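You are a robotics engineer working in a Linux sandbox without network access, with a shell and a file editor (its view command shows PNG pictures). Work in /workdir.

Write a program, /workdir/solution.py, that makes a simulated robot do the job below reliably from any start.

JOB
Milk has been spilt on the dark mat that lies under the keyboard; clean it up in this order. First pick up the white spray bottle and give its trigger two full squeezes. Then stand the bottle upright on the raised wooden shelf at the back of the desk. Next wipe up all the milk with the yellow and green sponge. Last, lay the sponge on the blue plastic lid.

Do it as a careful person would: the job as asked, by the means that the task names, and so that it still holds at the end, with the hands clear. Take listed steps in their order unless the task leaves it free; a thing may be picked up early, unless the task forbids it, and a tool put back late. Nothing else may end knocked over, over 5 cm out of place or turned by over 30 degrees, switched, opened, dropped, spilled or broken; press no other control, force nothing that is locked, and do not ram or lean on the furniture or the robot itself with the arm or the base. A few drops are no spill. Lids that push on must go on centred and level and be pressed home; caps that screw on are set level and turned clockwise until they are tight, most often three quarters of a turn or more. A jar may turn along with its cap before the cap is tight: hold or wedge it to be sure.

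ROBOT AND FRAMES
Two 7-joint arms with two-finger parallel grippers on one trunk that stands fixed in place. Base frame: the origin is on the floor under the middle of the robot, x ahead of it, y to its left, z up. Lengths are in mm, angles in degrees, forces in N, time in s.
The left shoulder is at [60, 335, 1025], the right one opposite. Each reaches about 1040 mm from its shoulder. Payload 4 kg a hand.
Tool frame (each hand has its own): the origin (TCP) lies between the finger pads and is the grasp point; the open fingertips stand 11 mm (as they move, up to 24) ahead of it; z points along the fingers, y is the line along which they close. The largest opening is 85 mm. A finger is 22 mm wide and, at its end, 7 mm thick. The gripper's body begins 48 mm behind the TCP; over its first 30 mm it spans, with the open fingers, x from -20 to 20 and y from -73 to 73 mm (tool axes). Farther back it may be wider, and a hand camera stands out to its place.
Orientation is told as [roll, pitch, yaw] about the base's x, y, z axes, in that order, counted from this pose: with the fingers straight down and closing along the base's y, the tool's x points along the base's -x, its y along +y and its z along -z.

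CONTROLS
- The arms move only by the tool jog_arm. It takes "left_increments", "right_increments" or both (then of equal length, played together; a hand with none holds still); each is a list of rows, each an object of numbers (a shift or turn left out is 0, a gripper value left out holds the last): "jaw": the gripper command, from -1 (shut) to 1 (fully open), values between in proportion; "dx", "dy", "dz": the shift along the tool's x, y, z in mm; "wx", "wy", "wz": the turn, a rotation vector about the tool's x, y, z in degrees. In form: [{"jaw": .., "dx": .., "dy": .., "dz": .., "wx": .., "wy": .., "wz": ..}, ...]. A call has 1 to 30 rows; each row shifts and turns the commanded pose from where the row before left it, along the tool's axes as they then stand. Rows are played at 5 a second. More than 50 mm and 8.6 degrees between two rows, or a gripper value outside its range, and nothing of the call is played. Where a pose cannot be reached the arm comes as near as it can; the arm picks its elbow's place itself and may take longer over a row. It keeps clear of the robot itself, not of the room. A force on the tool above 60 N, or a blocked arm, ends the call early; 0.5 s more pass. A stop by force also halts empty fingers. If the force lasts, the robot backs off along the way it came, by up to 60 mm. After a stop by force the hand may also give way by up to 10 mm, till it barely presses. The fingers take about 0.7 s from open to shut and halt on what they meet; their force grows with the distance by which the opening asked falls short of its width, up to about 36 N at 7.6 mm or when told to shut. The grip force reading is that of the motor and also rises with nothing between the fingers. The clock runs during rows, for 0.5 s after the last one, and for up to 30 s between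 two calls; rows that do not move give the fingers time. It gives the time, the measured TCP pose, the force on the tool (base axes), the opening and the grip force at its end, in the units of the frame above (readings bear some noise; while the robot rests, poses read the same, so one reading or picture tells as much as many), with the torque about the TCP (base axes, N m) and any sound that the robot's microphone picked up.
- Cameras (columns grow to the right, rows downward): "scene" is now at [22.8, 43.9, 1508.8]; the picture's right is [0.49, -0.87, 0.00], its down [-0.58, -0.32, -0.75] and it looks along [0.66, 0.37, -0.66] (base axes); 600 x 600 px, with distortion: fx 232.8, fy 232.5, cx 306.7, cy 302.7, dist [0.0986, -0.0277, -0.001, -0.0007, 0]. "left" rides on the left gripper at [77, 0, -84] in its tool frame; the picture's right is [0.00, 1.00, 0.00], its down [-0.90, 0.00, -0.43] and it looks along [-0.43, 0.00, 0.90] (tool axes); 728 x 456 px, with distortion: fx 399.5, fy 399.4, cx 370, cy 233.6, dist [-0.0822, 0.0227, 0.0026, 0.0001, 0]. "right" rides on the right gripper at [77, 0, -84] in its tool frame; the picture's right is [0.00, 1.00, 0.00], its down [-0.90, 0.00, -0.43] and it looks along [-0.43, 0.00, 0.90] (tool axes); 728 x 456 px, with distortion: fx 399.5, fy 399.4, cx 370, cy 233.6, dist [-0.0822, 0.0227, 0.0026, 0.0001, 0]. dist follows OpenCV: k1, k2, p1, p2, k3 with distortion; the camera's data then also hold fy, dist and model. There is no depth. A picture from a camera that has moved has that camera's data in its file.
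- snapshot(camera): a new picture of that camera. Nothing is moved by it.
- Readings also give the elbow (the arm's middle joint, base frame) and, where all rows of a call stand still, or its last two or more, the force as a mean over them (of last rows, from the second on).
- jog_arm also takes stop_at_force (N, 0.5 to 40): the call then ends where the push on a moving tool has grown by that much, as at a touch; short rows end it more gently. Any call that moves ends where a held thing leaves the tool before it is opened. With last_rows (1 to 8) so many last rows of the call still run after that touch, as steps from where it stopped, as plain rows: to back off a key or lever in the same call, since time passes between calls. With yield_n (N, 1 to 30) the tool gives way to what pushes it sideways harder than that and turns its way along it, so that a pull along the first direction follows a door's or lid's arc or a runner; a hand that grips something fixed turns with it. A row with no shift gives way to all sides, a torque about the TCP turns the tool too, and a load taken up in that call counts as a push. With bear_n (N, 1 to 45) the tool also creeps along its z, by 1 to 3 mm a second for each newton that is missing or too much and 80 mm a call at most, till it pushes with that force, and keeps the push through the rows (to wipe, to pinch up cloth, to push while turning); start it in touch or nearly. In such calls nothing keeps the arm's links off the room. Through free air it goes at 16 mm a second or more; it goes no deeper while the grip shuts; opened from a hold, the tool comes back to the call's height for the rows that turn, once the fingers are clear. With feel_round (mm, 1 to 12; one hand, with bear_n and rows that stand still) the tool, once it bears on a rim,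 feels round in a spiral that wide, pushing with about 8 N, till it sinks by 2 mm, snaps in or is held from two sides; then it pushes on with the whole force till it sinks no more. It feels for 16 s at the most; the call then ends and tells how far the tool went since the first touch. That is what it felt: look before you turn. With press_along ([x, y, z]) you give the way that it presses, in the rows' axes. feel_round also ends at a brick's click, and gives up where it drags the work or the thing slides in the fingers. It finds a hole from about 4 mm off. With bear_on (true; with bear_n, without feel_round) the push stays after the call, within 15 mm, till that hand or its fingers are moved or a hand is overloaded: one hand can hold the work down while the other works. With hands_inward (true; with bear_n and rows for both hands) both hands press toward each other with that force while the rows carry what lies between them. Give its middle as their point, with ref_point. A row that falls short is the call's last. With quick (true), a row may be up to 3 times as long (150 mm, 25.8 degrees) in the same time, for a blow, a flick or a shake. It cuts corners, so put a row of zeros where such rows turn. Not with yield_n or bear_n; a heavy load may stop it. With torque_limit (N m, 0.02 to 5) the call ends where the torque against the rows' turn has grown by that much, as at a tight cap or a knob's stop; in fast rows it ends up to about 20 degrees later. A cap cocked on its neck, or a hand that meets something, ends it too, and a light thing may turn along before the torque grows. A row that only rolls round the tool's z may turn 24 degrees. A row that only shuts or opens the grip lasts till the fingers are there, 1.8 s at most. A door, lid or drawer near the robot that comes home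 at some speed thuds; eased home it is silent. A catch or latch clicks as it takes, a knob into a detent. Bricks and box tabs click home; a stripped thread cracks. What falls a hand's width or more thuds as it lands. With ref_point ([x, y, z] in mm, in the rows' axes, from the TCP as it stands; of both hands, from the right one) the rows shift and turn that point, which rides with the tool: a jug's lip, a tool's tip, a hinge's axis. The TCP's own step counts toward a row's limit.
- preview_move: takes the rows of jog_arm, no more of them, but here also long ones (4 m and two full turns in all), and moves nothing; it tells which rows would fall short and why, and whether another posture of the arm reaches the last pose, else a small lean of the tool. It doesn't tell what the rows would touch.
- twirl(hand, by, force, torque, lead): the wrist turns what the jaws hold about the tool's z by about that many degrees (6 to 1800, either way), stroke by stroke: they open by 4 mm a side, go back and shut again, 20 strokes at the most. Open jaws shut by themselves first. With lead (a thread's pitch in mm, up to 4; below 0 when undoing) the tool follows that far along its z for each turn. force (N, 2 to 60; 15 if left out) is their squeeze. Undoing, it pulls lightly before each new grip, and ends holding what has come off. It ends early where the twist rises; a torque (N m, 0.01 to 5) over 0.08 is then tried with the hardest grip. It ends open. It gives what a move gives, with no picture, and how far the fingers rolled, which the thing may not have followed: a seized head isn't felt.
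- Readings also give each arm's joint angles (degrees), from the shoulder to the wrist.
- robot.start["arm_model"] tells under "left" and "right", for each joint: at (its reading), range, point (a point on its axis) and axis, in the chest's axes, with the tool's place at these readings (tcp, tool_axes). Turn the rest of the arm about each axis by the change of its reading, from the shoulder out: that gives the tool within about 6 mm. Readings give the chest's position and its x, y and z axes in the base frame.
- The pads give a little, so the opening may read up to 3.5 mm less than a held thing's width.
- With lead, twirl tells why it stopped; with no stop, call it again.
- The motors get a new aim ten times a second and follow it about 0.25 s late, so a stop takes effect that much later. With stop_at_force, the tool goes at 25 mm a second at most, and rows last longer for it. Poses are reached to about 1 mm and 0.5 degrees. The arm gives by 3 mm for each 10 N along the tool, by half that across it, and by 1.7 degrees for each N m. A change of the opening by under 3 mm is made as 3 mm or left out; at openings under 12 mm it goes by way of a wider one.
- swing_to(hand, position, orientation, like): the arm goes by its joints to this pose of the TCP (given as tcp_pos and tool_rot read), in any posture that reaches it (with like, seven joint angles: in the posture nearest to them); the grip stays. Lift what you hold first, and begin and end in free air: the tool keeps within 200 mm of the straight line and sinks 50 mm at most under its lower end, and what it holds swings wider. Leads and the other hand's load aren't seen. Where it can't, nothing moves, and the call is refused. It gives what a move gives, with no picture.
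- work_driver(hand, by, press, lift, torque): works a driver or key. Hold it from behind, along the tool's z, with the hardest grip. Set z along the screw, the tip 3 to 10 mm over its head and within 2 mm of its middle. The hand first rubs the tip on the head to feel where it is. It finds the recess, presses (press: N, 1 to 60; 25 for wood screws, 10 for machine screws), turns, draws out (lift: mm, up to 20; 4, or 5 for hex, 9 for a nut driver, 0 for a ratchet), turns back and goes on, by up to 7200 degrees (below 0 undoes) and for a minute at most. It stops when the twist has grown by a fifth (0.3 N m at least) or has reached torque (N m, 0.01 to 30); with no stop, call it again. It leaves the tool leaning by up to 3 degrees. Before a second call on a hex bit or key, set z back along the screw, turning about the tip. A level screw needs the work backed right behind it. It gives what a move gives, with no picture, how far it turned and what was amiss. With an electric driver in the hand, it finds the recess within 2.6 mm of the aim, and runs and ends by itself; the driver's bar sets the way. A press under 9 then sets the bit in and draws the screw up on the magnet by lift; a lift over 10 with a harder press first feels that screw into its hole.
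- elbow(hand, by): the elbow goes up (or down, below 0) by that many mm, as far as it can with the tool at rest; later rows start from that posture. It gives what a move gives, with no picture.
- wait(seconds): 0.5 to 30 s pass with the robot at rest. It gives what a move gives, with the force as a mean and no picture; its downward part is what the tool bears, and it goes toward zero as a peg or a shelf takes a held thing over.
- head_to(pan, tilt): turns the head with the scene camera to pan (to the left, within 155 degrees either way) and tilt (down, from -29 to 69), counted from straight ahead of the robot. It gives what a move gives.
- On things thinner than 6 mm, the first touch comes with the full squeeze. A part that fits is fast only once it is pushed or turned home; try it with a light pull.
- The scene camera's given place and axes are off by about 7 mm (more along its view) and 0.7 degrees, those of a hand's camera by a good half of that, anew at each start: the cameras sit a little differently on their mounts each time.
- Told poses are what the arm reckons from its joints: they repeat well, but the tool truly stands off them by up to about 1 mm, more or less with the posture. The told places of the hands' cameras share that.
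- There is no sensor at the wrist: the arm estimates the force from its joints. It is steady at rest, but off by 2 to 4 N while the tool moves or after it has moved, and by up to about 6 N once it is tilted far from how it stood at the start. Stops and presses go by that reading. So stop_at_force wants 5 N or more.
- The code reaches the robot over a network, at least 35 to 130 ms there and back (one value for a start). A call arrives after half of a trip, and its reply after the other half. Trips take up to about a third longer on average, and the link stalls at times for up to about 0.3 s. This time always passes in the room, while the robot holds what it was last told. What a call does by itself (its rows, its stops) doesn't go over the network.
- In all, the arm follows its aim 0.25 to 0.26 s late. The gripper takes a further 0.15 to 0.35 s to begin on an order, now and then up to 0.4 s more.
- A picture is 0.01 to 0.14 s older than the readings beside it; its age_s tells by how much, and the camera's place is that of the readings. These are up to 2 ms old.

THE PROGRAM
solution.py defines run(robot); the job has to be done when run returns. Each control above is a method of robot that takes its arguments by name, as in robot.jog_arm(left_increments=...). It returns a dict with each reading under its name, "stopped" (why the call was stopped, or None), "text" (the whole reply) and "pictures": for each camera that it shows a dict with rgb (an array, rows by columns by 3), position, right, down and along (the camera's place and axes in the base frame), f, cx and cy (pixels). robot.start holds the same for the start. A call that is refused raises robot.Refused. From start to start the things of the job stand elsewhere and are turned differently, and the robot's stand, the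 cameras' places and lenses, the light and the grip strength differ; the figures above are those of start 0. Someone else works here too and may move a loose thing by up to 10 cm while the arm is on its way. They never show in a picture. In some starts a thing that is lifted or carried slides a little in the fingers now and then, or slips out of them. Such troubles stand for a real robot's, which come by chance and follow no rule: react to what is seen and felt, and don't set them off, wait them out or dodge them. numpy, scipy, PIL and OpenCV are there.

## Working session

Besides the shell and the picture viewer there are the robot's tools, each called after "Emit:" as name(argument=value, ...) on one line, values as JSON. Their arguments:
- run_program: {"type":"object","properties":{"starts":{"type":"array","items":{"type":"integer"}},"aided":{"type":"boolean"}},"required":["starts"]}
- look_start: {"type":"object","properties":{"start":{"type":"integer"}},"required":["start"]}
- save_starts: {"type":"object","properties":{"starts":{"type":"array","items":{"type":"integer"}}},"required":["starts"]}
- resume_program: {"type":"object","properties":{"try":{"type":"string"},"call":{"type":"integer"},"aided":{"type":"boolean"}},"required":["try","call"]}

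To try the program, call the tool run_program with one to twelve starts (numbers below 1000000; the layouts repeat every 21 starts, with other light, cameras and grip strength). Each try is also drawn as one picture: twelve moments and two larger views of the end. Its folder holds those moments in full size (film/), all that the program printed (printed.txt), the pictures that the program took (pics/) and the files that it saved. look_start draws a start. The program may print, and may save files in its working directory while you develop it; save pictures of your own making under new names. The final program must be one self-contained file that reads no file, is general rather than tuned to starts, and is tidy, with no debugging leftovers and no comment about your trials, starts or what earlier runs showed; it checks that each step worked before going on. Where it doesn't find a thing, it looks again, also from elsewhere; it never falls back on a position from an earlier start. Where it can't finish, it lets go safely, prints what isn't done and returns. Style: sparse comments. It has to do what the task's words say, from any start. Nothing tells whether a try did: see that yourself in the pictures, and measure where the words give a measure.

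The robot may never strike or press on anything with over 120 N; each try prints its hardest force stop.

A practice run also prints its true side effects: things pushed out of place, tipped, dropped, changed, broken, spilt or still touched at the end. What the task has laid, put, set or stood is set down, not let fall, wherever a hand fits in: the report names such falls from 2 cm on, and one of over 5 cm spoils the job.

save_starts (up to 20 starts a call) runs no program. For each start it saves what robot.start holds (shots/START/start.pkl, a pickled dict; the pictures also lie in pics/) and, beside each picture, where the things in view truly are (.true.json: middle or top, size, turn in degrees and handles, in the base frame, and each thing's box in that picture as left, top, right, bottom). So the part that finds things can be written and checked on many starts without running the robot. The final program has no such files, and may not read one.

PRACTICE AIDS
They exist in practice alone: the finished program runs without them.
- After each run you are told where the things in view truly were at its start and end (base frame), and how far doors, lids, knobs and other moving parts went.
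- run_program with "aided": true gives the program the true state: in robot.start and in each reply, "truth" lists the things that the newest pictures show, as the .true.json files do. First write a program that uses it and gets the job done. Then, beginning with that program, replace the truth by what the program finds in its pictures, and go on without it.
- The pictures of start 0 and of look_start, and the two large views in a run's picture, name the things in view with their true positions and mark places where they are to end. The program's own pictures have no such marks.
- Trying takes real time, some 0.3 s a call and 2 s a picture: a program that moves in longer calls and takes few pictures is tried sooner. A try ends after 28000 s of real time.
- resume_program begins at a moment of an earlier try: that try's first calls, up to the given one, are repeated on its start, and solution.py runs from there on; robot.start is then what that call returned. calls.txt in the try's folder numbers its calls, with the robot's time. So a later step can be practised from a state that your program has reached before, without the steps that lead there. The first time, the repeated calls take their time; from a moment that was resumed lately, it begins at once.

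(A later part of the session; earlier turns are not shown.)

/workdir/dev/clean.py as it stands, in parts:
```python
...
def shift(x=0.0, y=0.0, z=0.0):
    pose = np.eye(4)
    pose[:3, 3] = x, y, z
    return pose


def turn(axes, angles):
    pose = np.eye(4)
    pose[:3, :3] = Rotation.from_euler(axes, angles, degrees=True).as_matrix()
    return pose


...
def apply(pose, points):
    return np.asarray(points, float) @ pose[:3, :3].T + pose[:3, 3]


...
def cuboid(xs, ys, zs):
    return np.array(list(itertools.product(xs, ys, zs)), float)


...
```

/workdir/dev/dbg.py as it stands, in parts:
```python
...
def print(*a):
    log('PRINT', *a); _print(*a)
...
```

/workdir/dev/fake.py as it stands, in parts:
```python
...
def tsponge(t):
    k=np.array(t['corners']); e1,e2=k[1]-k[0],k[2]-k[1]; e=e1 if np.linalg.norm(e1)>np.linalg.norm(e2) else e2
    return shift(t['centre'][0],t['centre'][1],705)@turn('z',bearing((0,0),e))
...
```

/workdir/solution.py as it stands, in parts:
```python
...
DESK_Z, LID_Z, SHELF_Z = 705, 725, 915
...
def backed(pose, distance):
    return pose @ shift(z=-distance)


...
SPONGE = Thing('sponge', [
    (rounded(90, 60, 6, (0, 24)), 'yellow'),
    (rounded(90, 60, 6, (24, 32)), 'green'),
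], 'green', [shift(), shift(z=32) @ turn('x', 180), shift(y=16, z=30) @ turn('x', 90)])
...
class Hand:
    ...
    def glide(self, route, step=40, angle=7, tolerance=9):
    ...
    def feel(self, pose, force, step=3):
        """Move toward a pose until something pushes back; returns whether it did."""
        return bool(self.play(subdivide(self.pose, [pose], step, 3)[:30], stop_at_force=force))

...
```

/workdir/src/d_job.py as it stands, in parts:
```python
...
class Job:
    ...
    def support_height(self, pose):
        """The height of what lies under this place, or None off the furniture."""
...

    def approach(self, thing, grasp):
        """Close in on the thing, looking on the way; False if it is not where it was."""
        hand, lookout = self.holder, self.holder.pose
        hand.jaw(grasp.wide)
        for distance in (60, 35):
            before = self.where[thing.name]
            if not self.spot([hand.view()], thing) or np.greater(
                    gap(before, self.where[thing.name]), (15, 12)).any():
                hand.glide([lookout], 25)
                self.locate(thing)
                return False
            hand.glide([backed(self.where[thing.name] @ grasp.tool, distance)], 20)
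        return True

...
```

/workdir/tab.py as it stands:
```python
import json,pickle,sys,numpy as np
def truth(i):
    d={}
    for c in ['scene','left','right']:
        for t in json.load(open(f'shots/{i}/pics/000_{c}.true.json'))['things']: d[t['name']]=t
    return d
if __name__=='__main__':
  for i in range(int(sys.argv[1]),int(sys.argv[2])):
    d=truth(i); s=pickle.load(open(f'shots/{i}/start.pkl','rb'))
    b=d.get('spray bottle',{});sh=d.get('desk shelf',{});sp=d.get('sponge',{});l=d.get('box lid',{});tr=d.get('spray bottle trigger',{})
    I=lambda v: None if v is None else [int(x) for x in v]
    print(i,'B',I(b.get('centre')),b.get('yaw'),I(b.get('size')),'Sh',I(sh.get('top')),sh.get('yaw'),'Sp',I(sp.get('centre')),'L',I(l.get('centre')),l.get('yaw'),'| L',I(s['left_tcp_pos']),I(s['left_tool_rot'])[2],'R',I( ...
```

View /workdir/pics/m.png

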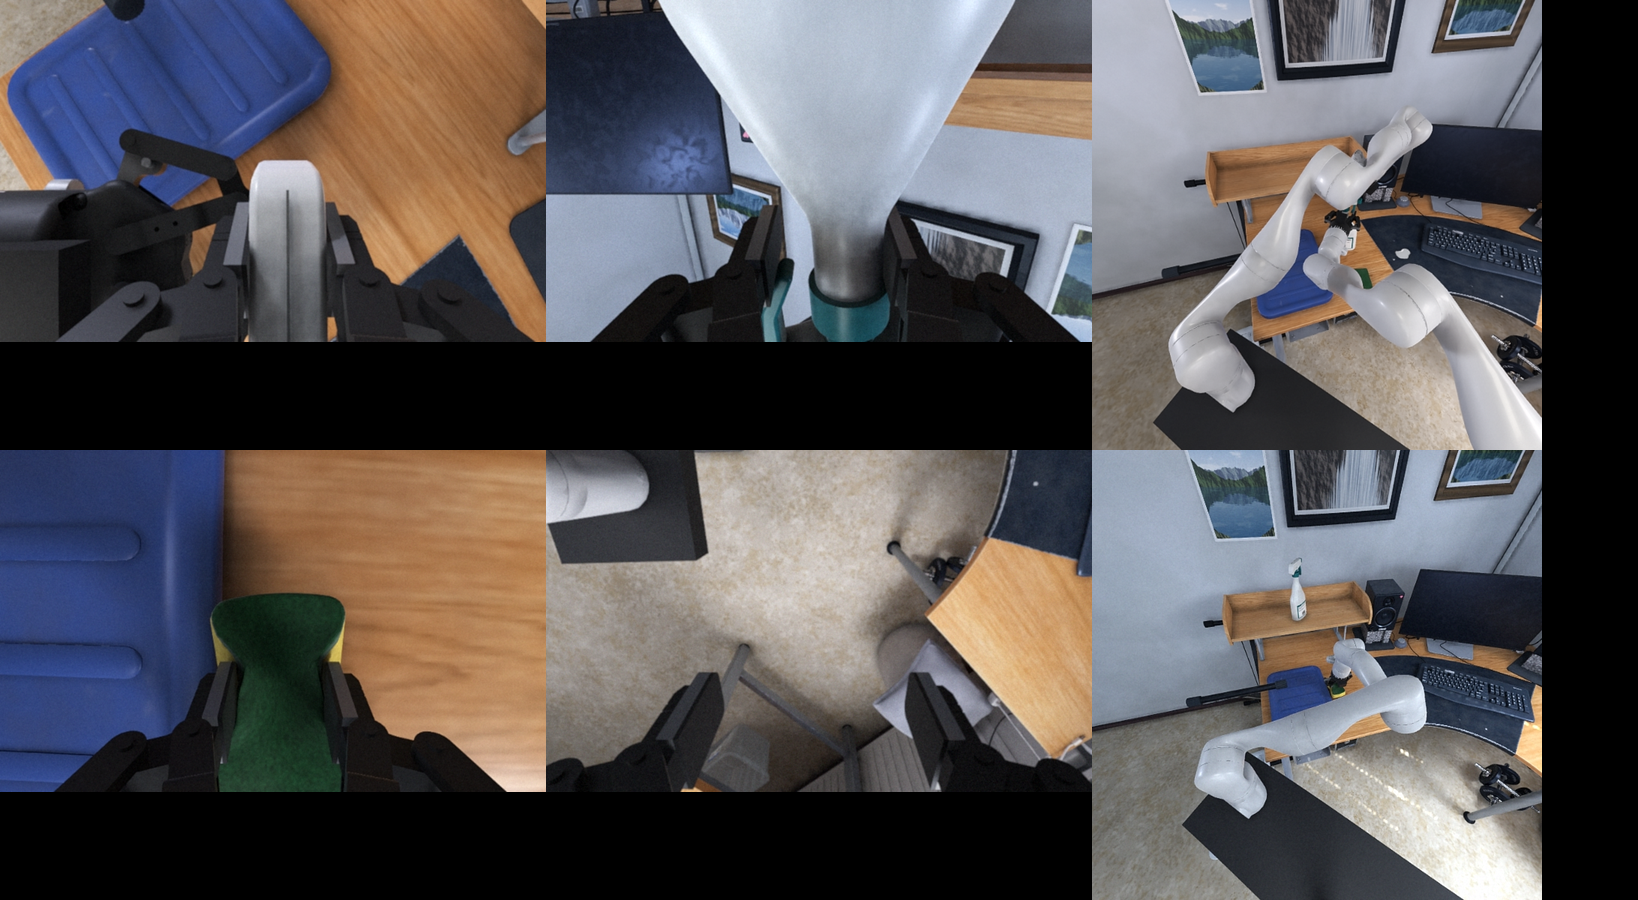

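```bash
cd /workdir; grep -h "jaw38" runs/*/log.txt | sed -E 's/.* w ([0-9.]+) g ([0-9.]+).*/\1 \2/' | sort -n | awk '{a[NR]=$0} END{print NR; for(i=1;i<=10;i++)printf "%s | ",a[i]; print ""; print a[int(NR/2)]; for(i=NR-9;i<=NR;i++)printf "%s | ",a[i]; print ""}'; grep -h "jaw38" runs/*/log.txt | sed -E 's/.* w ([0-9.]+) g ([0-9.]+).*/\2 \1/' | sort -n | head -6 | tr '\n' '|'; echo; grep -h -B1 "jaw38" runs/04*/log.txt | cut -c1-230 | head -8; grep -l "did not go all the way" runs/*/printed.txt
python3 - <<'EOF'
import sys,os; os.chdir('/workdir'); sys.argv=['x']
exec(open('dev/fake.py').read().split('class Fake')[0])
for i in range(21):
    T=truth(i); D=shift(*T['box lid']['centre'][:2])@turn('z',T['box lid']['yaw']); S=np.linalg.inv(D)@tsponge(T['sponge'])
    f=apply(S,cuboid((-11,11),(-30,30),[0])); print(i,round(-145-f[:,1].max()),end=' | ')
EOF
```

```text
131
47.6 32.5 | 49.1 29.8 | 49.1 38.8 | 49.1 39.3 | 49.6 29.8 | 49.6 37.2 | 49.9 34.0 | 49.9 35.7 | 49.9 39.6 | 49.9 41.3 | 
51.1 25.3
52.1 41.0 | 52.1 41.9 | 52.2 31.1 | 52.5 31.3 | 52.5 40.5 | 52.5 40.8 | 52.5 41.1 | 52.9 25.2 | 52.9 40.5 | 54.4 35.1 | 
20.3 51.1|20.7 51.2|21.0 50.8|21.2 50.9|21.6 50.9|21.6 50.9|
[85 154s]    jog_a r 4  jaw49 [646.6 199.4 957.1] F [-1.2 -4.1 -0.6] w 50.2 g 18.9  ['heard: click'] |q [ 68  62  42 100   0 -58 144]
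[86 156s]    jog_a r 6  jaw38 [646.8 200.4 957.2] F [-1.2 -5.7  0.2] w 50.2 g 23.8   |q [ 68  62  42 100   0 -58 144]
--
[90 163s]    jog_a r 4  jaw49 [646.5 199.8 958. ] F [-3.9 -4.7 -1. ] w 51.2 g 18.6  ['heard: click'] |q [ 68  62  42 100   0 -59 143]
[91 165s]    jog_a r 6  jaw38 [646.9 200.9 958.4] F [-3.8 -6.9 -0.1] w 51.2 g 23.2   |q [ 68  62  42 100   0 -58 143]
--
[29 51s]    jog_a r 4  jaw49 [585.3 412.6 953.8] F [ 0.4 -5.7  3.3] w 52.1 g 22.0  ['heard: click'] |q [ 60  67  -5  66 145  45  30]
[30 53s]    jog_a r 6  jaw38 [585.4 413.3 954.1] F [ 0.4 -5.7  4.1] w 52.1 g 38.0   |q [ 60  67  -5  65 145  45  30]
runs/010_start1/printed.txt
runs/056_start9005/printed.txt
0 189 | 1 117 | 2 141 | 3 109 | 4 157 | 5 45 | 6 69 | 7 103 | 8 143 | 9 35 | 10 190 | 11 75 | 12 48 | 13 19 | 14 100 | 15 104 | 16 67 | 17 89 | 18 93 | 19 163 | 20 93 | 
```

```bash
cd /workdir; md5sum solution.py; ls; ls runs | tail -30; cat src/d_job.py
```

```text
98ede5f6181bd396a7f9f8dc3e90f7cf  solution.py
build.sh
dev
pics
runs
shots
solution.py
src
start0
tab.py
053_start8007
053_start8008
053_start8009
053_start8010
054_start8011
054_start8012
054_start8013
054_start8014
054_start8015
054_start8016
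054_start8017
054_start8018
054_start8019
054_start8020
054_start8021
054_start8022
056_start7013
056_start7019
056_start8010
056_start8022
056_start9000
056_start9001
056_start9002
056_start9003
056_start9004
056_start9005
056_start9006
056_start9007
057_start9005
058_start9001
# ---------------------------------------------------------------- the job

LIFT = 48
YAWS = range(0, 360, 20)

# tool and held: the tool's pose in the thing's frame when gripping and when carrying;
# wide and shut: the openings asked before and in the grip; widths: what a good grip reads;
# sink: how far the loosened hand goes down before it opens.
Grasp = namedtuple('Grasp', 'cost tool held wide shut widths sink', defaults=[0])


def head_grasp(heading, pitch):
    tool = backed(shift(z=255) @ aim(heading, pitch), 2)
    return Grasp(0.5 * max(0, 65 - pitch) + (4 if heading == 0 else 0), tool, tool, 85, 0, (21, 31))


def neck_grasp(offset):
    tool = backed(shift(z=195) @ aim(180 + offset, 2), 4)
    return Grasp(abs(offset) ** 2 / 300, tool, tool, 80 if abs(offset) <= 40 else 56, 0, (25, 35), 11)


def sponge_grasp(heading, pitch):
    return Grasp(0.3 * abs(pitch - 55), shift(z=31) @ aim(heading, pitch),
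                 shift(z=40) @ aim(0, pitch), 76, 36, (24, 50))


HEAD_GRASPS = [head_grasp(heading, pitch) for heading in (180, 0) for pitch in (90, 75, 60, 50)]
NECK_GRASPS = [neck_grasp(offset) for offset in range(-80, 81, 20)]
BOTTLE_GRASPS = HEAD_GRASPS + NECK_GRASPS + [head_grasp(heading, 40) for heading in (180, 0)]
SPONGE_GRASPS = [sponge_grasp(heading, pitch) for heading in (0, 180) for pitch in (45, 55, 70, 85)]


def pinch_pose(side):
    """The second hand across trigger and collar, its camera below and clear of the first hand."""
    return shift(-15.5, 0, 205) @ aim(side, 5) @ turn('z', 180)


def level(pose, height):
    return shift(*pose[:2, 3], height) @ turn('z', heading_of(pose))


def strokes(points, heading, shrink):
    """Places of the sponge that rub it to and fro well beyond the points, the middle lane first."""
    frame = shift(*points[:, :2].mean(0), DESK_Z) @ turn('z', heading)
    local = apply(np.linalg.inv(frame), points)
    (back, right), (front, left) = local.min(0)[:2], local.max(0)[:2]
    first, last = min(back + 6, 0), max(front - 6, 0)
    lanes = np.linspace(first, last, 1 + int(np.ceil((last - first) / 35)))
    ends = right - 35 + shrink, left + 35 - shrink
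    return [frame @ shift(min(lane, last - shrink), ends[i])
            for lane in sorted(lanes, key=abs) for i in (0, 1, 0)]


class Job:
    def __init__(self, robot):
        self.robot = robot
        self.readings = dict(robot.start)
        self.hands = [Hand(robot, name, self.readings) for name in ('left', 'right')]
        self.holder, self.helper = self.hands
        limbs = np.vstack([np.linspace(joints[i], joints[i + 2], 25) for hand in self.hands
                           for joints in hand.arm.forward(hand.joints[None])[1] for i in (1, 3)])
        self.scene_gains = white_balance(View(self.readings['pictures']['scene']), limbs)
        self.desk = None
        self.where = {}
        self.blocked = []
        self.puddles = []
        self.unwiped = None
        self.holding = None
        self.standoff = None
        self.squeezes = 0

    # ------------------------------------------------------------ the room

    def obstacles(self, hand, ignore=()):
        other = self.helper if hand is self.holder else self.holder
        blocks = TRUNK + other.arm.blocks(other.joints)
        if self.desk is None:
            return Obstacles(blocks + [block(shift(), (-2000, -2000, 0), (2000, 2000, 1030))])
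        blocks += furniture(self.desk)
        if 'bottle' not in self.where:
            blocks.append(block(self.desk, (-250, -600, DESK_Z), (280, 170, 985)))
        sizes = {'bottle': ((-45, -15, 0), (40, 15, 260), 22),
                 'sponge': ((-35, -20, 0), (35, 20, 40), 26),
                 'lid': ((-190, -135, 0), (190, 135, 44), 25)}
        if self.holding and hand is self.holder:
            ignore = (*ignore, self.holding[0].name)
        blocks += [block(pose, *sizes[name]) for name, pose in self.where.items() if name not in ignore]
        return Obstacles(blocks)

    def support_height(self, pose):
        """The height of what lies under this place, or None off the furniture."""
        x, y, _ = apply(np.linalg.inv(self.desk), pose[:3, 3])
        if (np.abs(apply(np.linalg.inv(self.where['lid']), pose[:3, 3])[:2]) < (200, 145)).all():
            return LID_Z
        if 280 < x < 550 and -460 < y < 250 and pose[2, 3] > SHELF_Z - 50:
            return SHELF_Z
        return DESK_Z if -290 < x < 400 and -800 < y < 180 else None

    def in_reach(self, hand, point, spread):
        """Headings about the line from the hand's shoulder to a point, each with its offset."""
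        line = bearing(hand.arm.shoulder, point)
        return [(line + offset, abs(offset)) for offset in range(-spread, spread + 1, 15)]

    # ------------------------------------------------------------ planning

    def plans(self, hand, options, ignore, onward):
        """Rank the ways into the first pose of each route, by how well the rest then goes."""
        arm, around, past = hand.arm, self.obstacles(hand), self.obstacles(hand, ignore)
        ranked = []
        for cost, route, grasp in sorted(options, key=lambda option: option[0]):
            if not arm.reaches(route) or (len(ranked) > 20 and 55 - cost < ranked[0][0]):
                continue
            top = raised(route[0], 90) if len(arm.postures(raised(route[0], 90))) > 4 else route[0]
            entries = arm.postures(top)
            direct, swung = hand.rehearse(route[:1], around), arm.follow(entries, top, route[:1], around)
            merit = np.r_[direct[1], swung[1]]
            effort = np.r_[gap(hand.pose, route[0])[0] / 100,
                           8 + np.abs(entries - hand.joints).sum(1) / 40]
            good = np.flatnonzero(np.isfinite(merit))
            q, later = arm.follow(np.vstack([direct[0], swung[0]])[good], route[0], route[1:], past)
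            merit = np.minimum(merit[good], later)
            if onward and np.isfinite(merit).any():
                merit = self.outlook(arm, q, merit, route[-1], past, *onward(grasp, route[-1]))
            ranked += [(value - cost - effort[i], entries[i - 1] if i else None, route, grasp)
                       for i, value in zip(good, merit) if np.isfinite(value)]
            ranked.sort(key=lambda plan: -plan[0])
        return ranked

    @staticmethod
    def outlook(arm, q, merit, start, obstacles, load, options):
        """Each posture's merit once the best of the routes that may follow is counted in."""
        good, best, found = np.isfinite(merit), np.full(len(q), -np.inf), 0
        options = [option for option in options if arm.reaches(option[1], 5)]
        for cost, route, _ in sorted(options, key=lambda option: option[0])[:30]:
            later = arm.follow(q[good], start, route, obstacles, load, given=True)[1]
            best[good] = np.maximum(best[good], np.minimum(merit[good], later) - cost)
            found += np.isfinite(later).any()
            if found == 3:
                break
        return best

    def travel(self, hand, options, ignore=(), onward=None):
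        """Take an empty hand to the start of the best (cost, route, tag); returns the tag."""
        for _ in range(4):
            ranked, around = self.plans(hand, options, ignore, onward), self.obstacles(hand)
            if not ranked:
                return None
            clear = (plan for plan in ranked if plan[1] is None or hand.can_swing(plan[1], around))
            for _, entry, route, tag in itertools.islice(clear, 3):
                if entry is None or (hand.can_swing(entry, around) and hand.swing(entry)):
                    hand.glide(route[:1])
                    return tag
            self.rise(hand)
        return None

    def rise(self, hand):
        obstacles = self.obstacles(hand, ('sponge', 'lid'))
        for back, up in ((0, 150), (80, 120), (0, 80), (80, 40), (80, 0)):
            route = [raised(backed(hand.pose, back), up)]
            if np.isfinite(hand.rehearse(route, obstacles)[1][0]):
                return hand.glide(route)

    def park(self, hand):
        """Take the hand up and aside; returns whether it is there."""
        side = np.sign(hand.arm.shoulder[1])
        options = [(0, [shift(x, side * y, 1170) @ aim(heading, 90)], True)
                   for x, y in ((380, 420), (300, 560)) for heading in (180, 90, -90, 0)]
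        aside = any(gap(hand.pose, route[0])[0] < 20 for _, route, _ in options)
        return aside or self.travel(hand, options)

    def best_carry(self, load, options, ignore=()):
        """The best (cost, route, tag) for the loaded hand, as (route, tag)."""
        hand, obstacles, found = self.holder, self.obstacles(self.holder, ignore), []
        for cost, route, tag in sorted(options, key=lambda option: option[0]):
            merit = hand.rehearse(route, obstacles, load)[1][0] if hand.arm.reaches(route) else -np.inf
            if np.isfinite(merit):
                found.append((merit - cost, route, tag))
                if len(found) == 12:
                    break
        if not found:
            raise NoRoute(f'no way to carry the {self.holding[0].name} there')
        return max(found, key=lambda option: option[0])[1:]

    @staticmethod
    def load(thing, grasp):
        return moved(np.linalg.inv(grasp.held), LOADS[thing.name])

    def placings(self, thing, spots):
        """Routes that carry a thing level to each (cost, spot), lower it and let it go."""
        spots = [(cost + 50 * sum(gap(spot, other)[0] < 100 for other in self.blocked), spot)
                 for cost, spot in spots]

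        def onward(grasp, start):
            here, options = start @ np.linalg.inv(grasp.held), []
            for cost, spot in spots:
                route = over(start, raised(spot, LIFT) @ grasp.held) + [spot @ grasp.held]
                if self.holder.arm.reaches([backed(route[-1], 100)], 10):
                    distance, swing = gap(here, spot)
                    options.append((cost + distance / 40 + swing / 12, route, spot))
            return self.load(thing, grasp), options
        return onward

    # ------------------------------------------------------------ looking

    def desk_in(self, views):
        """The desk's pose as these pictures have it, or the known one if they tell too little."""
        seen = fit_desk(views, self.desk)
        return seen if seen is not None and np.less(gap(seen, self.desk), (80, 4)).all() else self.desk

    def set_desk(self, desk):
        self.desk = desk
        for hand in self.hands:
            hand.furniture = Obstacles(furniture(desk))

    def scene_view(self, pan, tilt):
        self.readings.update(self.robot.head_to(pan=float(pan), tilt=float(tilt)))
        self.readings.update(self.robot.wait(seconds=0.5))
        view = View(self.robot.snapshot(camera='scene')['pictures']['scene'], self.scene_gains)
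        if self.desk is not None:
            view.correct(self.desk @ np.linalg.inv(self.desk_in([view])))
        return view

    def views_of(self, point):
        """Pictures of a place from one side after another."""
        hand, point = self.holder, point + (0, 0, 110)
        for side, distance in ((0, 540), (-45, 480), (45, 480)):
            stand = shift(0.3 * distance - 77, 0, 84 - 0.95 * distance)
            options = [(offset / 4 + pitch, [shift(*point) @ aim(heading + side, pitch) @ stand], True)
                       for heading, offset in self.in_reach(hand, point, 45) for pitch in (30, 40, 55)]
            if self.travel(hand, options):
                yield hand.view()
            if side == 0:
                yield self.scene_view(bearing((0, 0), point), 45)

    def spot(self, views, thing):
        pose = search(views, thing, lambda pose, height: self.support_height(pose) == height,
                      self.where.get(thing.name))
        if pose is None:
            return False
        if thing is SPONGE:
            pose = level(pose, self.support_height(pose) or DESK_Z)
            if abs(wrap(heading_of(pose) - heading_of(self.where.get('sponge', pose)))) > 90:
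                pose = pose @ turn('z', 180)
        self.where[thing.name] = pose
        return True

    def locate(self, thing):
        """Find the thing from where the hand is or, failing that, from elsewhere."""
        if self.spot([self.holder.view()], thing):
            return
        self.rise(self.holder)
        places = [apply(self.desk, (x, -290, DESK_Z)) for x in (0, -150, 150)]
        if thing.name in self.where:
            places.insert(0, self.where[thing.name][:3, 3])
        if not any(self.spot([view], thing) for place in places for view in self.views_of(place)):
            raise Trouble(f'the {thing.name} is not seen standing anywhere')

    def find_desk(self):
        def lookouts():
            pictures = self.readings['pictures']
            yield ([View(pictures['scene'], self.scene_gains)]
                   + [hand.view(pictures[hand.name]) for hand in self.hands])
            for hand in self.hands:
                self.park(hand)
            for pan in (0, 45, -45, 90, -90):
                yield [self.scene_view(pan, 50)] + [hand.view() for hand in self.hands]

        for views in lookouts():
            lid = search(views, LID, lambda pose, height: height == DESK_Z)
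            desk = None if lid is None else fit_desk(views, lid)
            if desk is not None:
                self.set_desk(desk)
                self.where['lid'] = lid
                return views
        raise Trouble('the desk with its shelf and the lid is nowhere to be seen')

    def masked(self, view):
        """The view without what bottle and sponge cover."""
        for thing in (BOTTLE, SPONGE):
            if thing.name in self.where:
                for points, _ in thing.parts:
                    middle = points.mean(0)
                    view.hide(apply(self.where[thing.name], points + 8 * np.sign(points - middle)))
        return view

    def find_milk(self):
        for place in ((-50, -500), (-230, -620), (100, -600)):
            for view in self.views_of(apply(self.desk, (*place, DESK_Z))):
                puddles = MatMap([self.masked(view)], self.desk).puddles()
                if puddles:
                    self.puddles = puddles
                    return
        raise Trouble('no milk is to be seen on the mat')

    def survey(self):
        views = self.find_desk()
        shelf = apply(self.desk, (410, -110, SHELF_Z))
< truncated lines 339-454 >
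        load, options = self.placings(thing, spots)(grasp, hand.pose)
        route, spot = self.best_carry(load, options, ('lid',) if thing is SPONGE else ())
        self.carry(route[:-1])
        self.touch_down(route[-1])
        self.where[thing.name] = spot
        self.release()

    def free_spots(self, thing):
        """Places on the bare desk, turned so that the thing is easy to take again."""
        arm, obstacles = self.holder.arm, self.obstacles(self.holder, (thing.name,))
        grasps = NECK_GRASPS if thing is BOTTLE else SPONGE_GRASPS[1:2]
        spots = []
        for x, y, yaw in itertools.product(range(-170, 146, 45), range(-350, -214, 45), YAWS):
            spot = self.desk @ shift(x, y, DESK_Z) @ turn('z', yaw)
            balls = moved(spot, LOADS[thing.name]).balls
            costs = []
            for grasp in grasps:
                tool = spot @ grasp.tool
                askew = abs(wrap(bearing((0, 0), tool[:2, 2]) - bearing(arm.shoulder, spot[:3, 3])))
                if askew < 65 and arm.reaches([backed(tool, 130), tool], 45):
                    costs.append(grasp.cost + askew / 10)
            if costs and obstacles.clearance(balls[:, :3], balls[:, 3]) > 12:
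                spots.append((min(costs), spot))
        return spots

    def take(self, thing, grasps, onward):
        """Pick the thing up, first moving it to a handier place if need be."""
        for moves_left in (2, 1, 0):
            if self.pick(thing, grasps, onward):
                return
            spots = [(cost, spot) for cost, spot in self.free_spots(thing)
                     if np.greater(gap(spot, self.where[thing.name]), (60, 30)).any()]
            others = BOTTLE_GRASPS if thing is BOTTLE else SPONGE_GRASPS
            if not moves_left or not self.pick(thing, others, self.placings(thing, spots)):
                break
            self.place(spots)
        name, before = self.holder.name, self.where[thing.name]
        self.locate(thing)
        if gap(before, self.where[thing.name])[0] < 15:
            self.park(self.holder)
            self.holder, self.helper = self.helper, self.holder
        raise Trouble(f'the {name} hand has no way to take the {thing.name}')

    def lower(self):
        """Take the load straight down; returns whether it has come to rest or left the hand."""
        hand, last = self.holder, np.inf
        for _ in range(12):
            touched = hand.feel(raised(hand.pose, -40), 7, 2)
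            if not self.still_held() or (touched and abs(hand.pose[2, 3] - last) < 2):
                return True
            last = hand.pose[2, 3]
        return False

    def let_go(self):
        """Free both hands without dropping anything."""
        with contextlib.suppress(Trouble):
            if self.standoff is not None:
                self.withdraw_helper()
            self.park(self.helper)
        if self.holding and self.still_held():
            try:
                self.place(self.free_spots(self.holding[0]))
            except Trouble:
                if not (self.holding and self.lower()):
                    raise
        if self.holding:
            thing, grasp = self.holding
            pose = self.holder.pose @ np.linalg.inv(grasp.held)
            self.where[thing.name] = level(pose, self.support_height(pose) or DESK_Z)
            self.release()

    # ------------------------------------------------------------ the bottle

    def stations(self):
        """Where the second hand can work the lifted bottle's trigger, as (cost, pose, side).

        Poses that aim the nozzle at the milk come cheapest.
        """
        arm, milk = self.helper.arm, self.puddles[0].mean(0)
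        obstacles = Obstacles(TRUNK + furniture(self.desk))
        found = []
        for x, y, side in itertools.product(range(-170, 131, 60), (-340, -290, -240, -90, -20), (90, -90)):
            height = self.support_height(self.desk @ shift(x, y))
            point, kept = apply(self.desk, (x, y, height + LIFT)), 0
            for miss in sorted(range(-120, 121, 20), key=abs):
                station = shift(*point) @ turn('z', bearing(milk, point) + miss)
                pinch = station @ pinch_pose(side)
                if kept < 3 and arm.reaches([backed(pinch, 130), pinch], 25):
                    start = backed(pinch, 130)
                    merit = arm.follow(arm.postures(start), start, [pinch], obstacles)[1]
                    if len(merit) and merit.max() > 35:
                        kept += 1
                        cost = 0.3 * (abs(miss) + max(0, abs(miss) - 30)) + 20 * (height == LID_Z)
                        found.append((cost + 0.5 * (62 - merit.max()), station, side))
        return found

    def leaves_room(self, route, pinch):
        """Whether the second hand can get to the trigger once the first has gone this way."""
        holder, helper, way_in = self.holder, self.helper, [backed(pinch, 130), pinch]
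        q = holder.rehearse(route, self.obstacles(holder))[0][0]
        obstacles = Obstacles(TRUNK + furniture(self.desk) + holder.arm.blocks(q))
        top = raised(way_in[0], 90)
        swung = helper.arm.follow(helper.arm.postures(top), top, way_in, obstacles)[1]
        return np.isfinite([*swung, *helper.rehearse(way_in, obstacles)[1]]).any()

    def withdraw_helper(self):
        """Draw the second hand straight back by as much as it has gone in toward the trigger."""
        hand, standoff, self.standoff = self.helper, self.standoff, None
        depth = apply(np.linalg.inv(standoff), hand.pose[:3, 3])[2]
        hand.jaw(76)
        if depth > 90 and not self.still_held():
            # A bottle that has slipped may hang on these fingers: let it down first.
            hand.feel(raised(hand.pose, -LIFT), 20)
        hand.glide([backed(hand.pose, depth)], 25, tolerance=20)

    def squeeze(self, pinch, side):
        """One full stroke; the hand shifts as it shuts so that the rear finger stays on the collar."""
        hand, toward_tail = self.helper, np.sign(pinch_pose(side)[0, 1])
        poses = [pinch @ shift(y=toward_tail * 1.8 * k) for k in range(5)]
        openings = [65, 61, 57, 53, 49]
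        hand.jaw(openings[0])
        clicks = hand.clicks
        hand.play(poses[1:], openings[1:])
        hand.play([poses[-1]] * 6, [38] * 6)
        full = 44 < hand.width < 57 and (hand.clicks > clicks or (hand.width < 50 and hand.grip > 14))
        self.squeezes += full
        hand.play(poses[-2::-1], openings[-2::-1])
        hand.play([pinch] * 6, [76] * 6)
        if not full:
            raise Trouble('the trigger did not go all the way')

    def spray(self):
        if self.squeezes == 2:
            return
        stations, holder, helper = self.stations(), self.holder, self.helper

        def to_station(grasp, start):
            options = []
            for cost, station, side in stations:
                distance, swing = gap(start, station @ grasp.held)
                options.append((cost + distance / 40 + swing / 12, over(start, station @ grasp.held),
                                (station, side)))
            return self.load(BOTTLE, grasp), options

        self.take(BOTTLE, HEAD_GRASPS, to_station)
        grasp = self.holding[1]
        while True:
            route, (station, side) = self.best_carry(*to_station(grasp, holder.pose))
            pinch = station @ pinch_pose(side)
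            if self.leaves_room(route, pinch):
                self.carry(route)
                if self.travel(helper, [(0, [backed(pinch, 130), pinch], True)], ('bottle',)):
                    break
            stations = [other for other in stations if other[1] is not station]
        self.standoff = helper.pose
        helper.jaw(76)
        for distance in (130, 60):
            helper.glide([backed(station @ pinch_pose(side), distance)], 25)
            expected = holder.pose @ np.linalg.inv(grasp.held)
            station = hanging_pose(helper.view(), expected)
            if station is None or not self.still_held():
                raise Trouble('the bottle is not in the hand')
            self.holding = BOTTLE, grasp._replace(held=np.linalg.inv(station) @ holder.pose)
            if station[2, 3] < expected[2, 3] - 12 or gap(station, expected)[1] > 10:
                raise Trouble('the bottle has slid in the fingers')
        pinch = station @ pinch_pose(side)
        helper.glide([pinch], 12)
        while self.squeezes < 2:
            if not self.still_held():
                raise Trouble('the bottle is not in the hand')
            self.squeeze(pinch, side)
        self.withdraw_helper()
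        station = hanging_pose(helper.view(), station)
        if station is not None:
            self.holding = BOTTLE, grasp._replace(held=np.linalg.inv(station) @ holder.pose)
        self.park(helper)
        self.place(self.free_spots(BOTTLE))

    def is_shelved(self):
        pose = self.where['bottle']
        return abs(pose[2, 3] - SHELF_Z) < 5 and pose[2, 2] > 0.99

    def shelve(self):
        self.park(self.helper)
        places = [shift(x, y, SHELF_Z) @ turn('z', yaw)
                  for x, y, yaw in itertools.product((410, 385, 360), range(-270, 51, 80), YAWS)]
        spots = [(np.hypot((place[0, 3] - 410) * 1.5, place[1, 3] + 110) / 12, self.desk @ place)
                 for place in places if apply(place, BOTTLE.parts[0][0])[:, 0].min() > 320]
        if not self.is_shelved():
            self.take(BOTTLE, NECK_GRASPS, self.placings(BOTTLE, spots))
            self.place(spots)
        if not self.is_shelved():
            raise Trouble('the bottle does not stand on the shelf')

    # ------------------------------------------------------------ the sponge

    def wipings(self, points, backs=(0,)):
        """Routes that look at these points from so far back, come down, wipe them and rise again."""
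        def onward(grasp, start):
            options, middle = [], points.mean(0)
            for (heading, offset), shrink in itertools.product(
                    self.in_reach(self.holder, middle, 150), (0, 12, 24)):
                rub = [place @ grasp.held for place in strokes(points, heading, shrink)]
                above = shift(*middle - rub[0][:3, 3]) @ rub[0] @ shift(-28, 0, -205)
                lookouts = [shift(*apply(turn('z', heading), (-back, 0, 0))) @ above for back in backs]
                route = [*lookouts, raised(rub[0], 30), *rub, raised(rub[-1], LIFT)]
                options.append((offset / 10 + shrink + gap(start, above)[1] / 12, route, rub))
            return self.load(SPONGE, grasp), options
        return onward

    def scan(self, lookouts):
        """Map the mat from several places, since the sponge hides a part of it from each."""
        views = []
        for lookout in lookouts:
            self.carry([lookout], 30)
            views.append(self.masked(self.holder.view()))
        return MatMap(views, self.desk)

    def rub(self, points):
        hand = self.holder
        route, rub = self.best_carry(*self.wipings(points)(self.holding[1], hand.pose))
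        self.carry(route[:2], 30)
        self.touch_down(rub[0])
        depth = hand.pose[2, 3] - rub[0][2, 3] - 3
        for _ in range(4):
            hand.glide([raised(pose, depth) for pose in rub], 14, tolerance=20)
        self.carry(route[-1:], 15, tolerance=20)

    def wipe(self):
        hand, backs = self.holder, (100, 50, 0)
        if self.unwiped is None and not self.holding:
            self.find_milk()
        while self.puddles:
            onward = self.wipings(self.puddles[0], backs)
            if not self.holding:
                self.take(SPONGE, SPONGE_GRASPS, onward)
            lookouts = self.best_carry(*onward(self.holding[1], hand.pose))[0][:len(backs)]
            if self.unwiped is None:
                self.unwiped = self.scan(lookouts)
                self.puddles[0] = next((points for points in self.unwiped.puddles() if np.linalg.norm(
                    points.mean(0) - self.puddles[0].mean(0)) < 25), self.puddles[0])
            self.rub(self.puddles[0])
            for tries_left in (3, 2, 1, 0):
                patches = self.scan(lookouts).leftovers(self.unwiped, self.puddles[0])
                if not patches or not tries_left:
                    break
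                for points in patches[:3]:
                    with contextlib.suppress(NoRoute):
                        self.rub(points)
            if patches:
                print('A pale mark stays on the mat however often it is wiped.')
            self.puddles, self.unwiped = self.puddles[1:], None

    def lay_sponge(self):
        def spots():
            return [(np.hypot(x, y) / 3, self.where['lid'] @ shift(x, y, LID_Z - DESK_Z) @ turn('z', yaw))
                    for x, y, yaw in itertools.product(range(-105, 106, 35), range(-70, 71, 35), YAWS)]

        def on_lid():
            sponge = apply(np.linalg.inv(self.where['lid']), self.where['sponge'][:3, 3])
            return not self.holding and (np.abs(sponge[:2]) < (145, 95)).all()

        self.find_lid()
        if not on_lid():
            if not self.holding:
                self.take(SPONGE, SPONGE_GRASPS, self.placings(SPONGE, spots()))
            self.place(spots())
            self.find_lid()
        if not on_lid():
            raise Trouble('the sponge does not lie on the lid')

    def find_lid(self):
        """Follow the lid if it has been moved."""
        known = self.where['lid']
        views = [self.holder.view(), self.scene_view(bearing((0, 0), known[:3, 3]), 50)]
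        lid = search(views, LID, lambda pose, height: height == DESK_Z and gap(pose, known)[0] < 250, known)
        if lid is not None and gap(lid, known)[0] < 150:
            if match(views, LID, lid) > 1.05 * match(views, LID, known):
                self.where['lid'] = lid

    def finish(self):
        if not all([self.park(hand) for hand in self.hands]):
            raise Trouble('an arm has no way to go aside')


def run(robot):
    """Do the steps in their order; after trouble, free the hands and take the step up again."""
    job = Job(robot)
    steps = [(job.survey, 'finding the things'),
             (job.spray, 'squeezing the trigger twice'),
             (job.shelve, 'standing the bottle on the shelf'),
             (job.wipe, 'wiping up the milk'),
             (job.lay_sponge, 'laying the sponge on the lid'),
             (job.finish, 'taking the hands away')]
    for index, (step, name) in enumerate(steps):
        for attempt in range(8):
            try:
                if attempt:
                    job.let_go()
                step()
                break
            except (Trouble, robot.Refused) as trouble:
                print(f'Trouble while {name}: {trouble}.')
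        else:
            with contextlib.suppress(Trouble, robot.Refused):
                job.let_go()
            print('Not done: ' + '; '.join(name for _, name in steps[index:]) + '.')
            return
```

```bash
cd /workdir; sed -n 335,460p src/d_job.py; cat build.sh; cat dev/ed.py
```

```text
        """Close in on the thing, looking on the way; False if it is not where it was."""
        hand, lookout = self.holder, self.holder.pose
        hand.jaw(grasp.wide)
        for distance in (60, 35):
            before = self.where[thing.name]
            if not self.spot([hand.view()], thing) or np.greater(
                    gap(before, self.where[thing.name]), (15, 12)).any():
                hand.glide([lookout], 25)
                self.locate(thing)
                return False
            hand.glide([backed(self.where[thing.name] @ grasp.tool, distance)], 20)
        return True

    def pick(self, thing, grasps, onward):
        """Lift the thing in a grasp that suits what follows; False if there is no such grasp."""
        hand, ignore = self.holder, (thing.name, 'lid') if thing is SPONGE else (thing.name,)
        for _ in range(5):
            tools = [(grasp, self.where[thing.name] @ grasp.tool) for grasp in grasps]
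            grasp = self.travel(hand, [(grasp.cost, [backed(tool, 130), tool, raised(tool, LIFT)], grasp)
                                       for grasp, tool in tools], ignore, onward)
            if grasp is None:
                return False
            if self.approach(thing, grasp):
                break
            grasps = [other._replace(cost=other.cost + 8 * (other is grasp)) for other in grasps]
        else:
            raise Trouble(f'the {thing.name} is never where it was seen')
        tool = self.where[thing.name] @ grasp.tool
        hand.feel(tool, 12, 5)
        self.holding = thing, grasp
        arrived = gap(hand.pose, tool)[0] < 10
        if arrived:
            hand.jaw(grasp.shut)
        if not (arrived and self.still_held() and grasp.widths[0] < hand.width < grasp.widths[1]):
            self.release()
            raise Trouble(f'the fingers missed the {thing.name}')
        self.carry([raised(tool, LIFT)], 12)
        return True

    def touch_down(self, tool):
        """Lower the load until it rests: at this pose of the tool, or higher if it has slid."""
        hand, (thing, grasp), last = self.holder, self.holding, np.inf
        spot = tool @ np.linalg.inv(grasp.held)
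        # Only on the shelf is nothing loose that a high touch could be on.
        leeway = 40 if spot[2, 3] > SHELF_Z - 1 else 20
        for _ in range(5):
            touched = hand.feel(raised(tool, -12), 5, 2.5)
            height = hand.pose[2, 3] - tool[2, 3]
            again = touched and abs(height - last) < 1.5
            if not self.still_held():
                raise Trouble(f'the {thing.name} is not in the hand')
            if (height < 4 and (touched or thing is SPONGE)) or (again and height < leeway):
                return
            if again:
                break
            last = height
        self.blocked.append(spot)
        raise Trouble(f'the {thing.name} finds no rest there')

    def release(self):
        """Open the fingers, draw back and see where the thing is."""
        hand, (thing, grasp) = self.holder, self.holding
        if grasp.sink and 20 < hand.width < 40:
            # The bottle's collar may lie on the fingers, which would drag it aside as they open.
            hand.jaw(hand.width + 12)
            hand.feel(raised(hand.pose, -grasp.sink), 10)
        hand.jaw(grasp.wide)
        self.holding = None
        obstacles = self.obstacles(hand, (thing.name, 'lid', 'sponge'))
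        for back, up in ((130, 0), (100, 0), (70, 30), (0, 100)):
            route = [raised(backed(hand.pose, back), up)]
            if np.isfinite(hand.rehearse(route, obstacles)[1][0]):
                hand.glide(route, 25)
                break
        self.locate(thing)

    def place(self, spots):
        """Set the load down on the best of the (cost, spot), let go and look at it."""
        hand, (thing, grasp) = self.holder, self.holding
        load, options = self.placings(thing, spots)(grasp, hand.pose)
        route, spot = self.best_carry(load, options, ('lid',) if thing is SPONGE else ())
        self.carry(route[:-1])
        self.touch_down(route[-1])
        self.where[thing.name] = spot
        self.release()

    def free_spots(self, thing):
        """Places on the bare desk, turned so that the thing is easy to take again."""
        arm, obstacles = self.holder.arm, self.obstacles(self.holder, (thing.name,))
        grasps = NECK_GRASPS if thing is BOTTLE else SPONGE_GRASPS[1:2]
        spots = []
        for x, y, yaw in itertools.product(range(-170, 146, 45), range(-350, -214, 45), YAWS):
            spot = self.desk @ shift(x, y, DESK_Z) @ turn('z', yaw)
            balls = moved(spot, LOADS[thing.name]).balls
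            costs = []
            for grasp in grasps:
                tool = spot @ grasp.tool
                askew = abs(wrap(bearing((0, 0), tool[:2, 2]) - bearing(arm.shoulder, spot[:3, 3])))
                if askew < 65 and arm.reaches([backed(tool, 130), tool], 45):
                    costs.append(grasp.cost + askew / 10)
            if costs and obstacles.clearance(balls[:, :3], balls[:, 3]) > 12:
                spots.append((min(costs), spot))
        return spots

    def take(self, thing, grasps, onward):
        """Pick the thing up, first moving it to a handier place if need be."""
        for moves_left in (2, 1, 0):
            if self.pick(thing, grasps, onward):
                return
            spots = [(cost, spot) for cost, spot in self.free_spots(thing)
                     if np.greater(gap(spot, self.where[thing.name]), (60, 30)).any()]
            others = BOTTLE_GRASPS if thing is BOTTLE else SPONGE_GRASPS
            if not moves_left or not self.pick(thing, others, self.placings(thing, spots)):
                break
            self.place(spots)
        name, before = self.holder.name, self.where[thing.name]
        self.locate(thing)
        if gap(before, self.where[thing.name])[0] < 15:
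            self.park(self.holder)
            self.holder, self.helper = self.helper, self.holder
        raise Trouble(f'the {name} hand has no way to take the {thing.name}')

    def lower(self):
        """Take the load straight down; returns whether it has come to rest or left the hand."""
        hand, last = self.holder, np.inf
        for _ in range(12):
#!/bin/bash
cd /workdir
cat src/a_geometry.py src/b_vision.py src/c_arm.py src/d_job.py > dev/clean.py
if [ "$1" = dbg ]; then cat dev/clean.py dev/dbg.py > solution.py; else cp dev/clean.py solution.py; fi
def sub(f,a,b):
    s=open(f).read(); assert s.count(a)==1,(f,a,s.count(a)); open(f,'w').write(s.replace(a,b))
A='/workdir/src/a_geometry.py'; B='/workdir/src/b_vision.py'; C='/workdir/src/c_arm.py'; D='/workdir/src/d_job.py'
```

```bash
cd /workdir; sed -n 300,336p src/d_job.py; python3 - <<'EOF'
from dev.ed import *
sub(D,"full = 44 < hand.width < 57","full = 40 < hand.width < 57")
sub(D,"hand.glide([backed(self.where[thing.name] @ grasp.tool, distance)], 20)","hand.glide([backed(self.grip_pose(thing, grasp), distance)], 20)")
sub(D,"""        tool = self.where[thing.name] @ grasp.tool
        hand.feel(tool, 12, 5)""","""        tool = self.grip_pose(thing, grasp)
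        hand.feel(tool, 12, 5)""")
sub(D,"""    def approach(self, thing, grasp):""",'''    def grip_pose(self, thing, grasp):
        """Where the tool takes the thing; a finger keeps close to the sponge where the lid lies beside it."""
        tool = self.where[thing.name] @ grasp.tool
        left, right = (thing is SPONGE and self.support_height(tool @ shift(y=y)) == LID_Z for y in (52, -52))
        return tool @ shift(y=5 * (right - left))

    def approach(self, thing, grasp):''')
EOF
./build.sh; awk 'length>110' solution.py; cp solution.py dev/final9.py; md5sum solution.py; cat dev/verify.py | head -60
```

```text
        for thing in (BOTTLE, SPONGE):
            self.spot(views, thing)
        self.park(self.helper)
        view = next(self.views_of(apply(self.desk, (20, -330, DESK_Z))))
        # The hands' cameras alone give the truer fit: the head's may be centimetres off.
        self.set_desk(self.desk_in([*views[1:], view]))
        for thing in (BOTTLE, SPONGE):
            if not self.spot([view], thing) and thing.name not in self.where:
                self.locate(thing)
        self.puddles = MatMap([self.masked(view)], self.desk).puddles()
        if not self.puddles:
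            self.find_milk()

    # ------------------------------------------------------------ taking and leaving

    def still_held(self):
        """Whether anything is between the fingers; their force dips for a moment when a load slides."""
        hand, grasp = self.holder, self.holding[1]
        for looks_left in (2, 1, 0):
            if hand.width > grasp.shut + 10 or (hand.width > 10 and hand.grip > 2.5):
                return True
            if looks_left:
                self.readings.update(self.robot.wait(seconds=0.7))
        return False

    def carry(self, route, step=20, tolerance=9):
        """Move the load along a route, making sure of it after each leg."""
        thing, grasp = self.holding
        for pose in route:
            self.holder.glide([pose], step, 5, tolerance)
            self.where[thing.name] = pose @ np.linalg.inv(grasp.held)
            if not self.still_held():
                raise Trouble(f'the {thing.name} is not in the hand')

    def approach(self, thing, grasp):
        """Close in on the thing, looking on the way; False if it is not where it was."""
        hand, lookout = self.holder, self.holder.pose
ff0b8bbc5e886eb2b0f1c03174d53283  solution.py
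import glob, json, sys, numpy as np
from PIL import Image, ImageDraw
import importlib.util
spec=importlib.util.spec_from_file_location('s','/workdir/dev/final2.py'); S=importlib.util.module_from_spec(spec); spec.loader.exec_module(S)
def load(p):
    d=json.load(open(p[:-4]+'.json')); d['rgb']=np.array(Image.open(p).convert('RGB')); return d
tiles=[]
for r in sorted(sum([glob.glob(f'/workdir/runs/{t}_*') for t in sys.argv[1:]],[])):
    ps=sorted(glob.glob(f'{r}/pics/*.png'))
    vs=[S.View(load(p)) for p in ps[-8:-5]]
    v=vs[-1]; c=v.at_height((366,125),706)
    f=v.axes[:,2].copy(); f[2]=0; f/=np.linalg.norm(f); l=np.array([-f[1],f[0],0])
    a,b=np.meshgrid(np.arange(110,-150,-1.),np.arange(130,-130,-1.),indexing='ij')
    pts=c+a[...,None]*f+b[...,None]*l
    out=np.zeros(a.shape+(3,))
    for w in vs:
        px,_=w.project(pts); ok=(px[...,1]<175)&(px[...,1]>3)&(px[...,0]>3)&(px[...,0]<724)
        ok|=(out.sum(-1)==0)&(w is vs[0])
        im=np.stack([w.sample(w.rgb[...,k],pts) for k in range(3)],-1)
        out[ok]=im[ok]
    im=Image.fromarray(np.clip(out*1.7,0,255).astype(np.uint8))
    ImageDraw.Draw(im).text((4,4),r.split('/')[-1]+f' {len(ps)}',fill=(255,255,0)); tiles.append(im)
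W=Image.new('RGB',(260*6,260*((len(tiles)+5)//6)))
for k,t in enumerate(tiles): W.paste(t,((k%6)*260,(k//6)*260))
W.save('/workdir/pics/m.png'); print(len(tiles))
```

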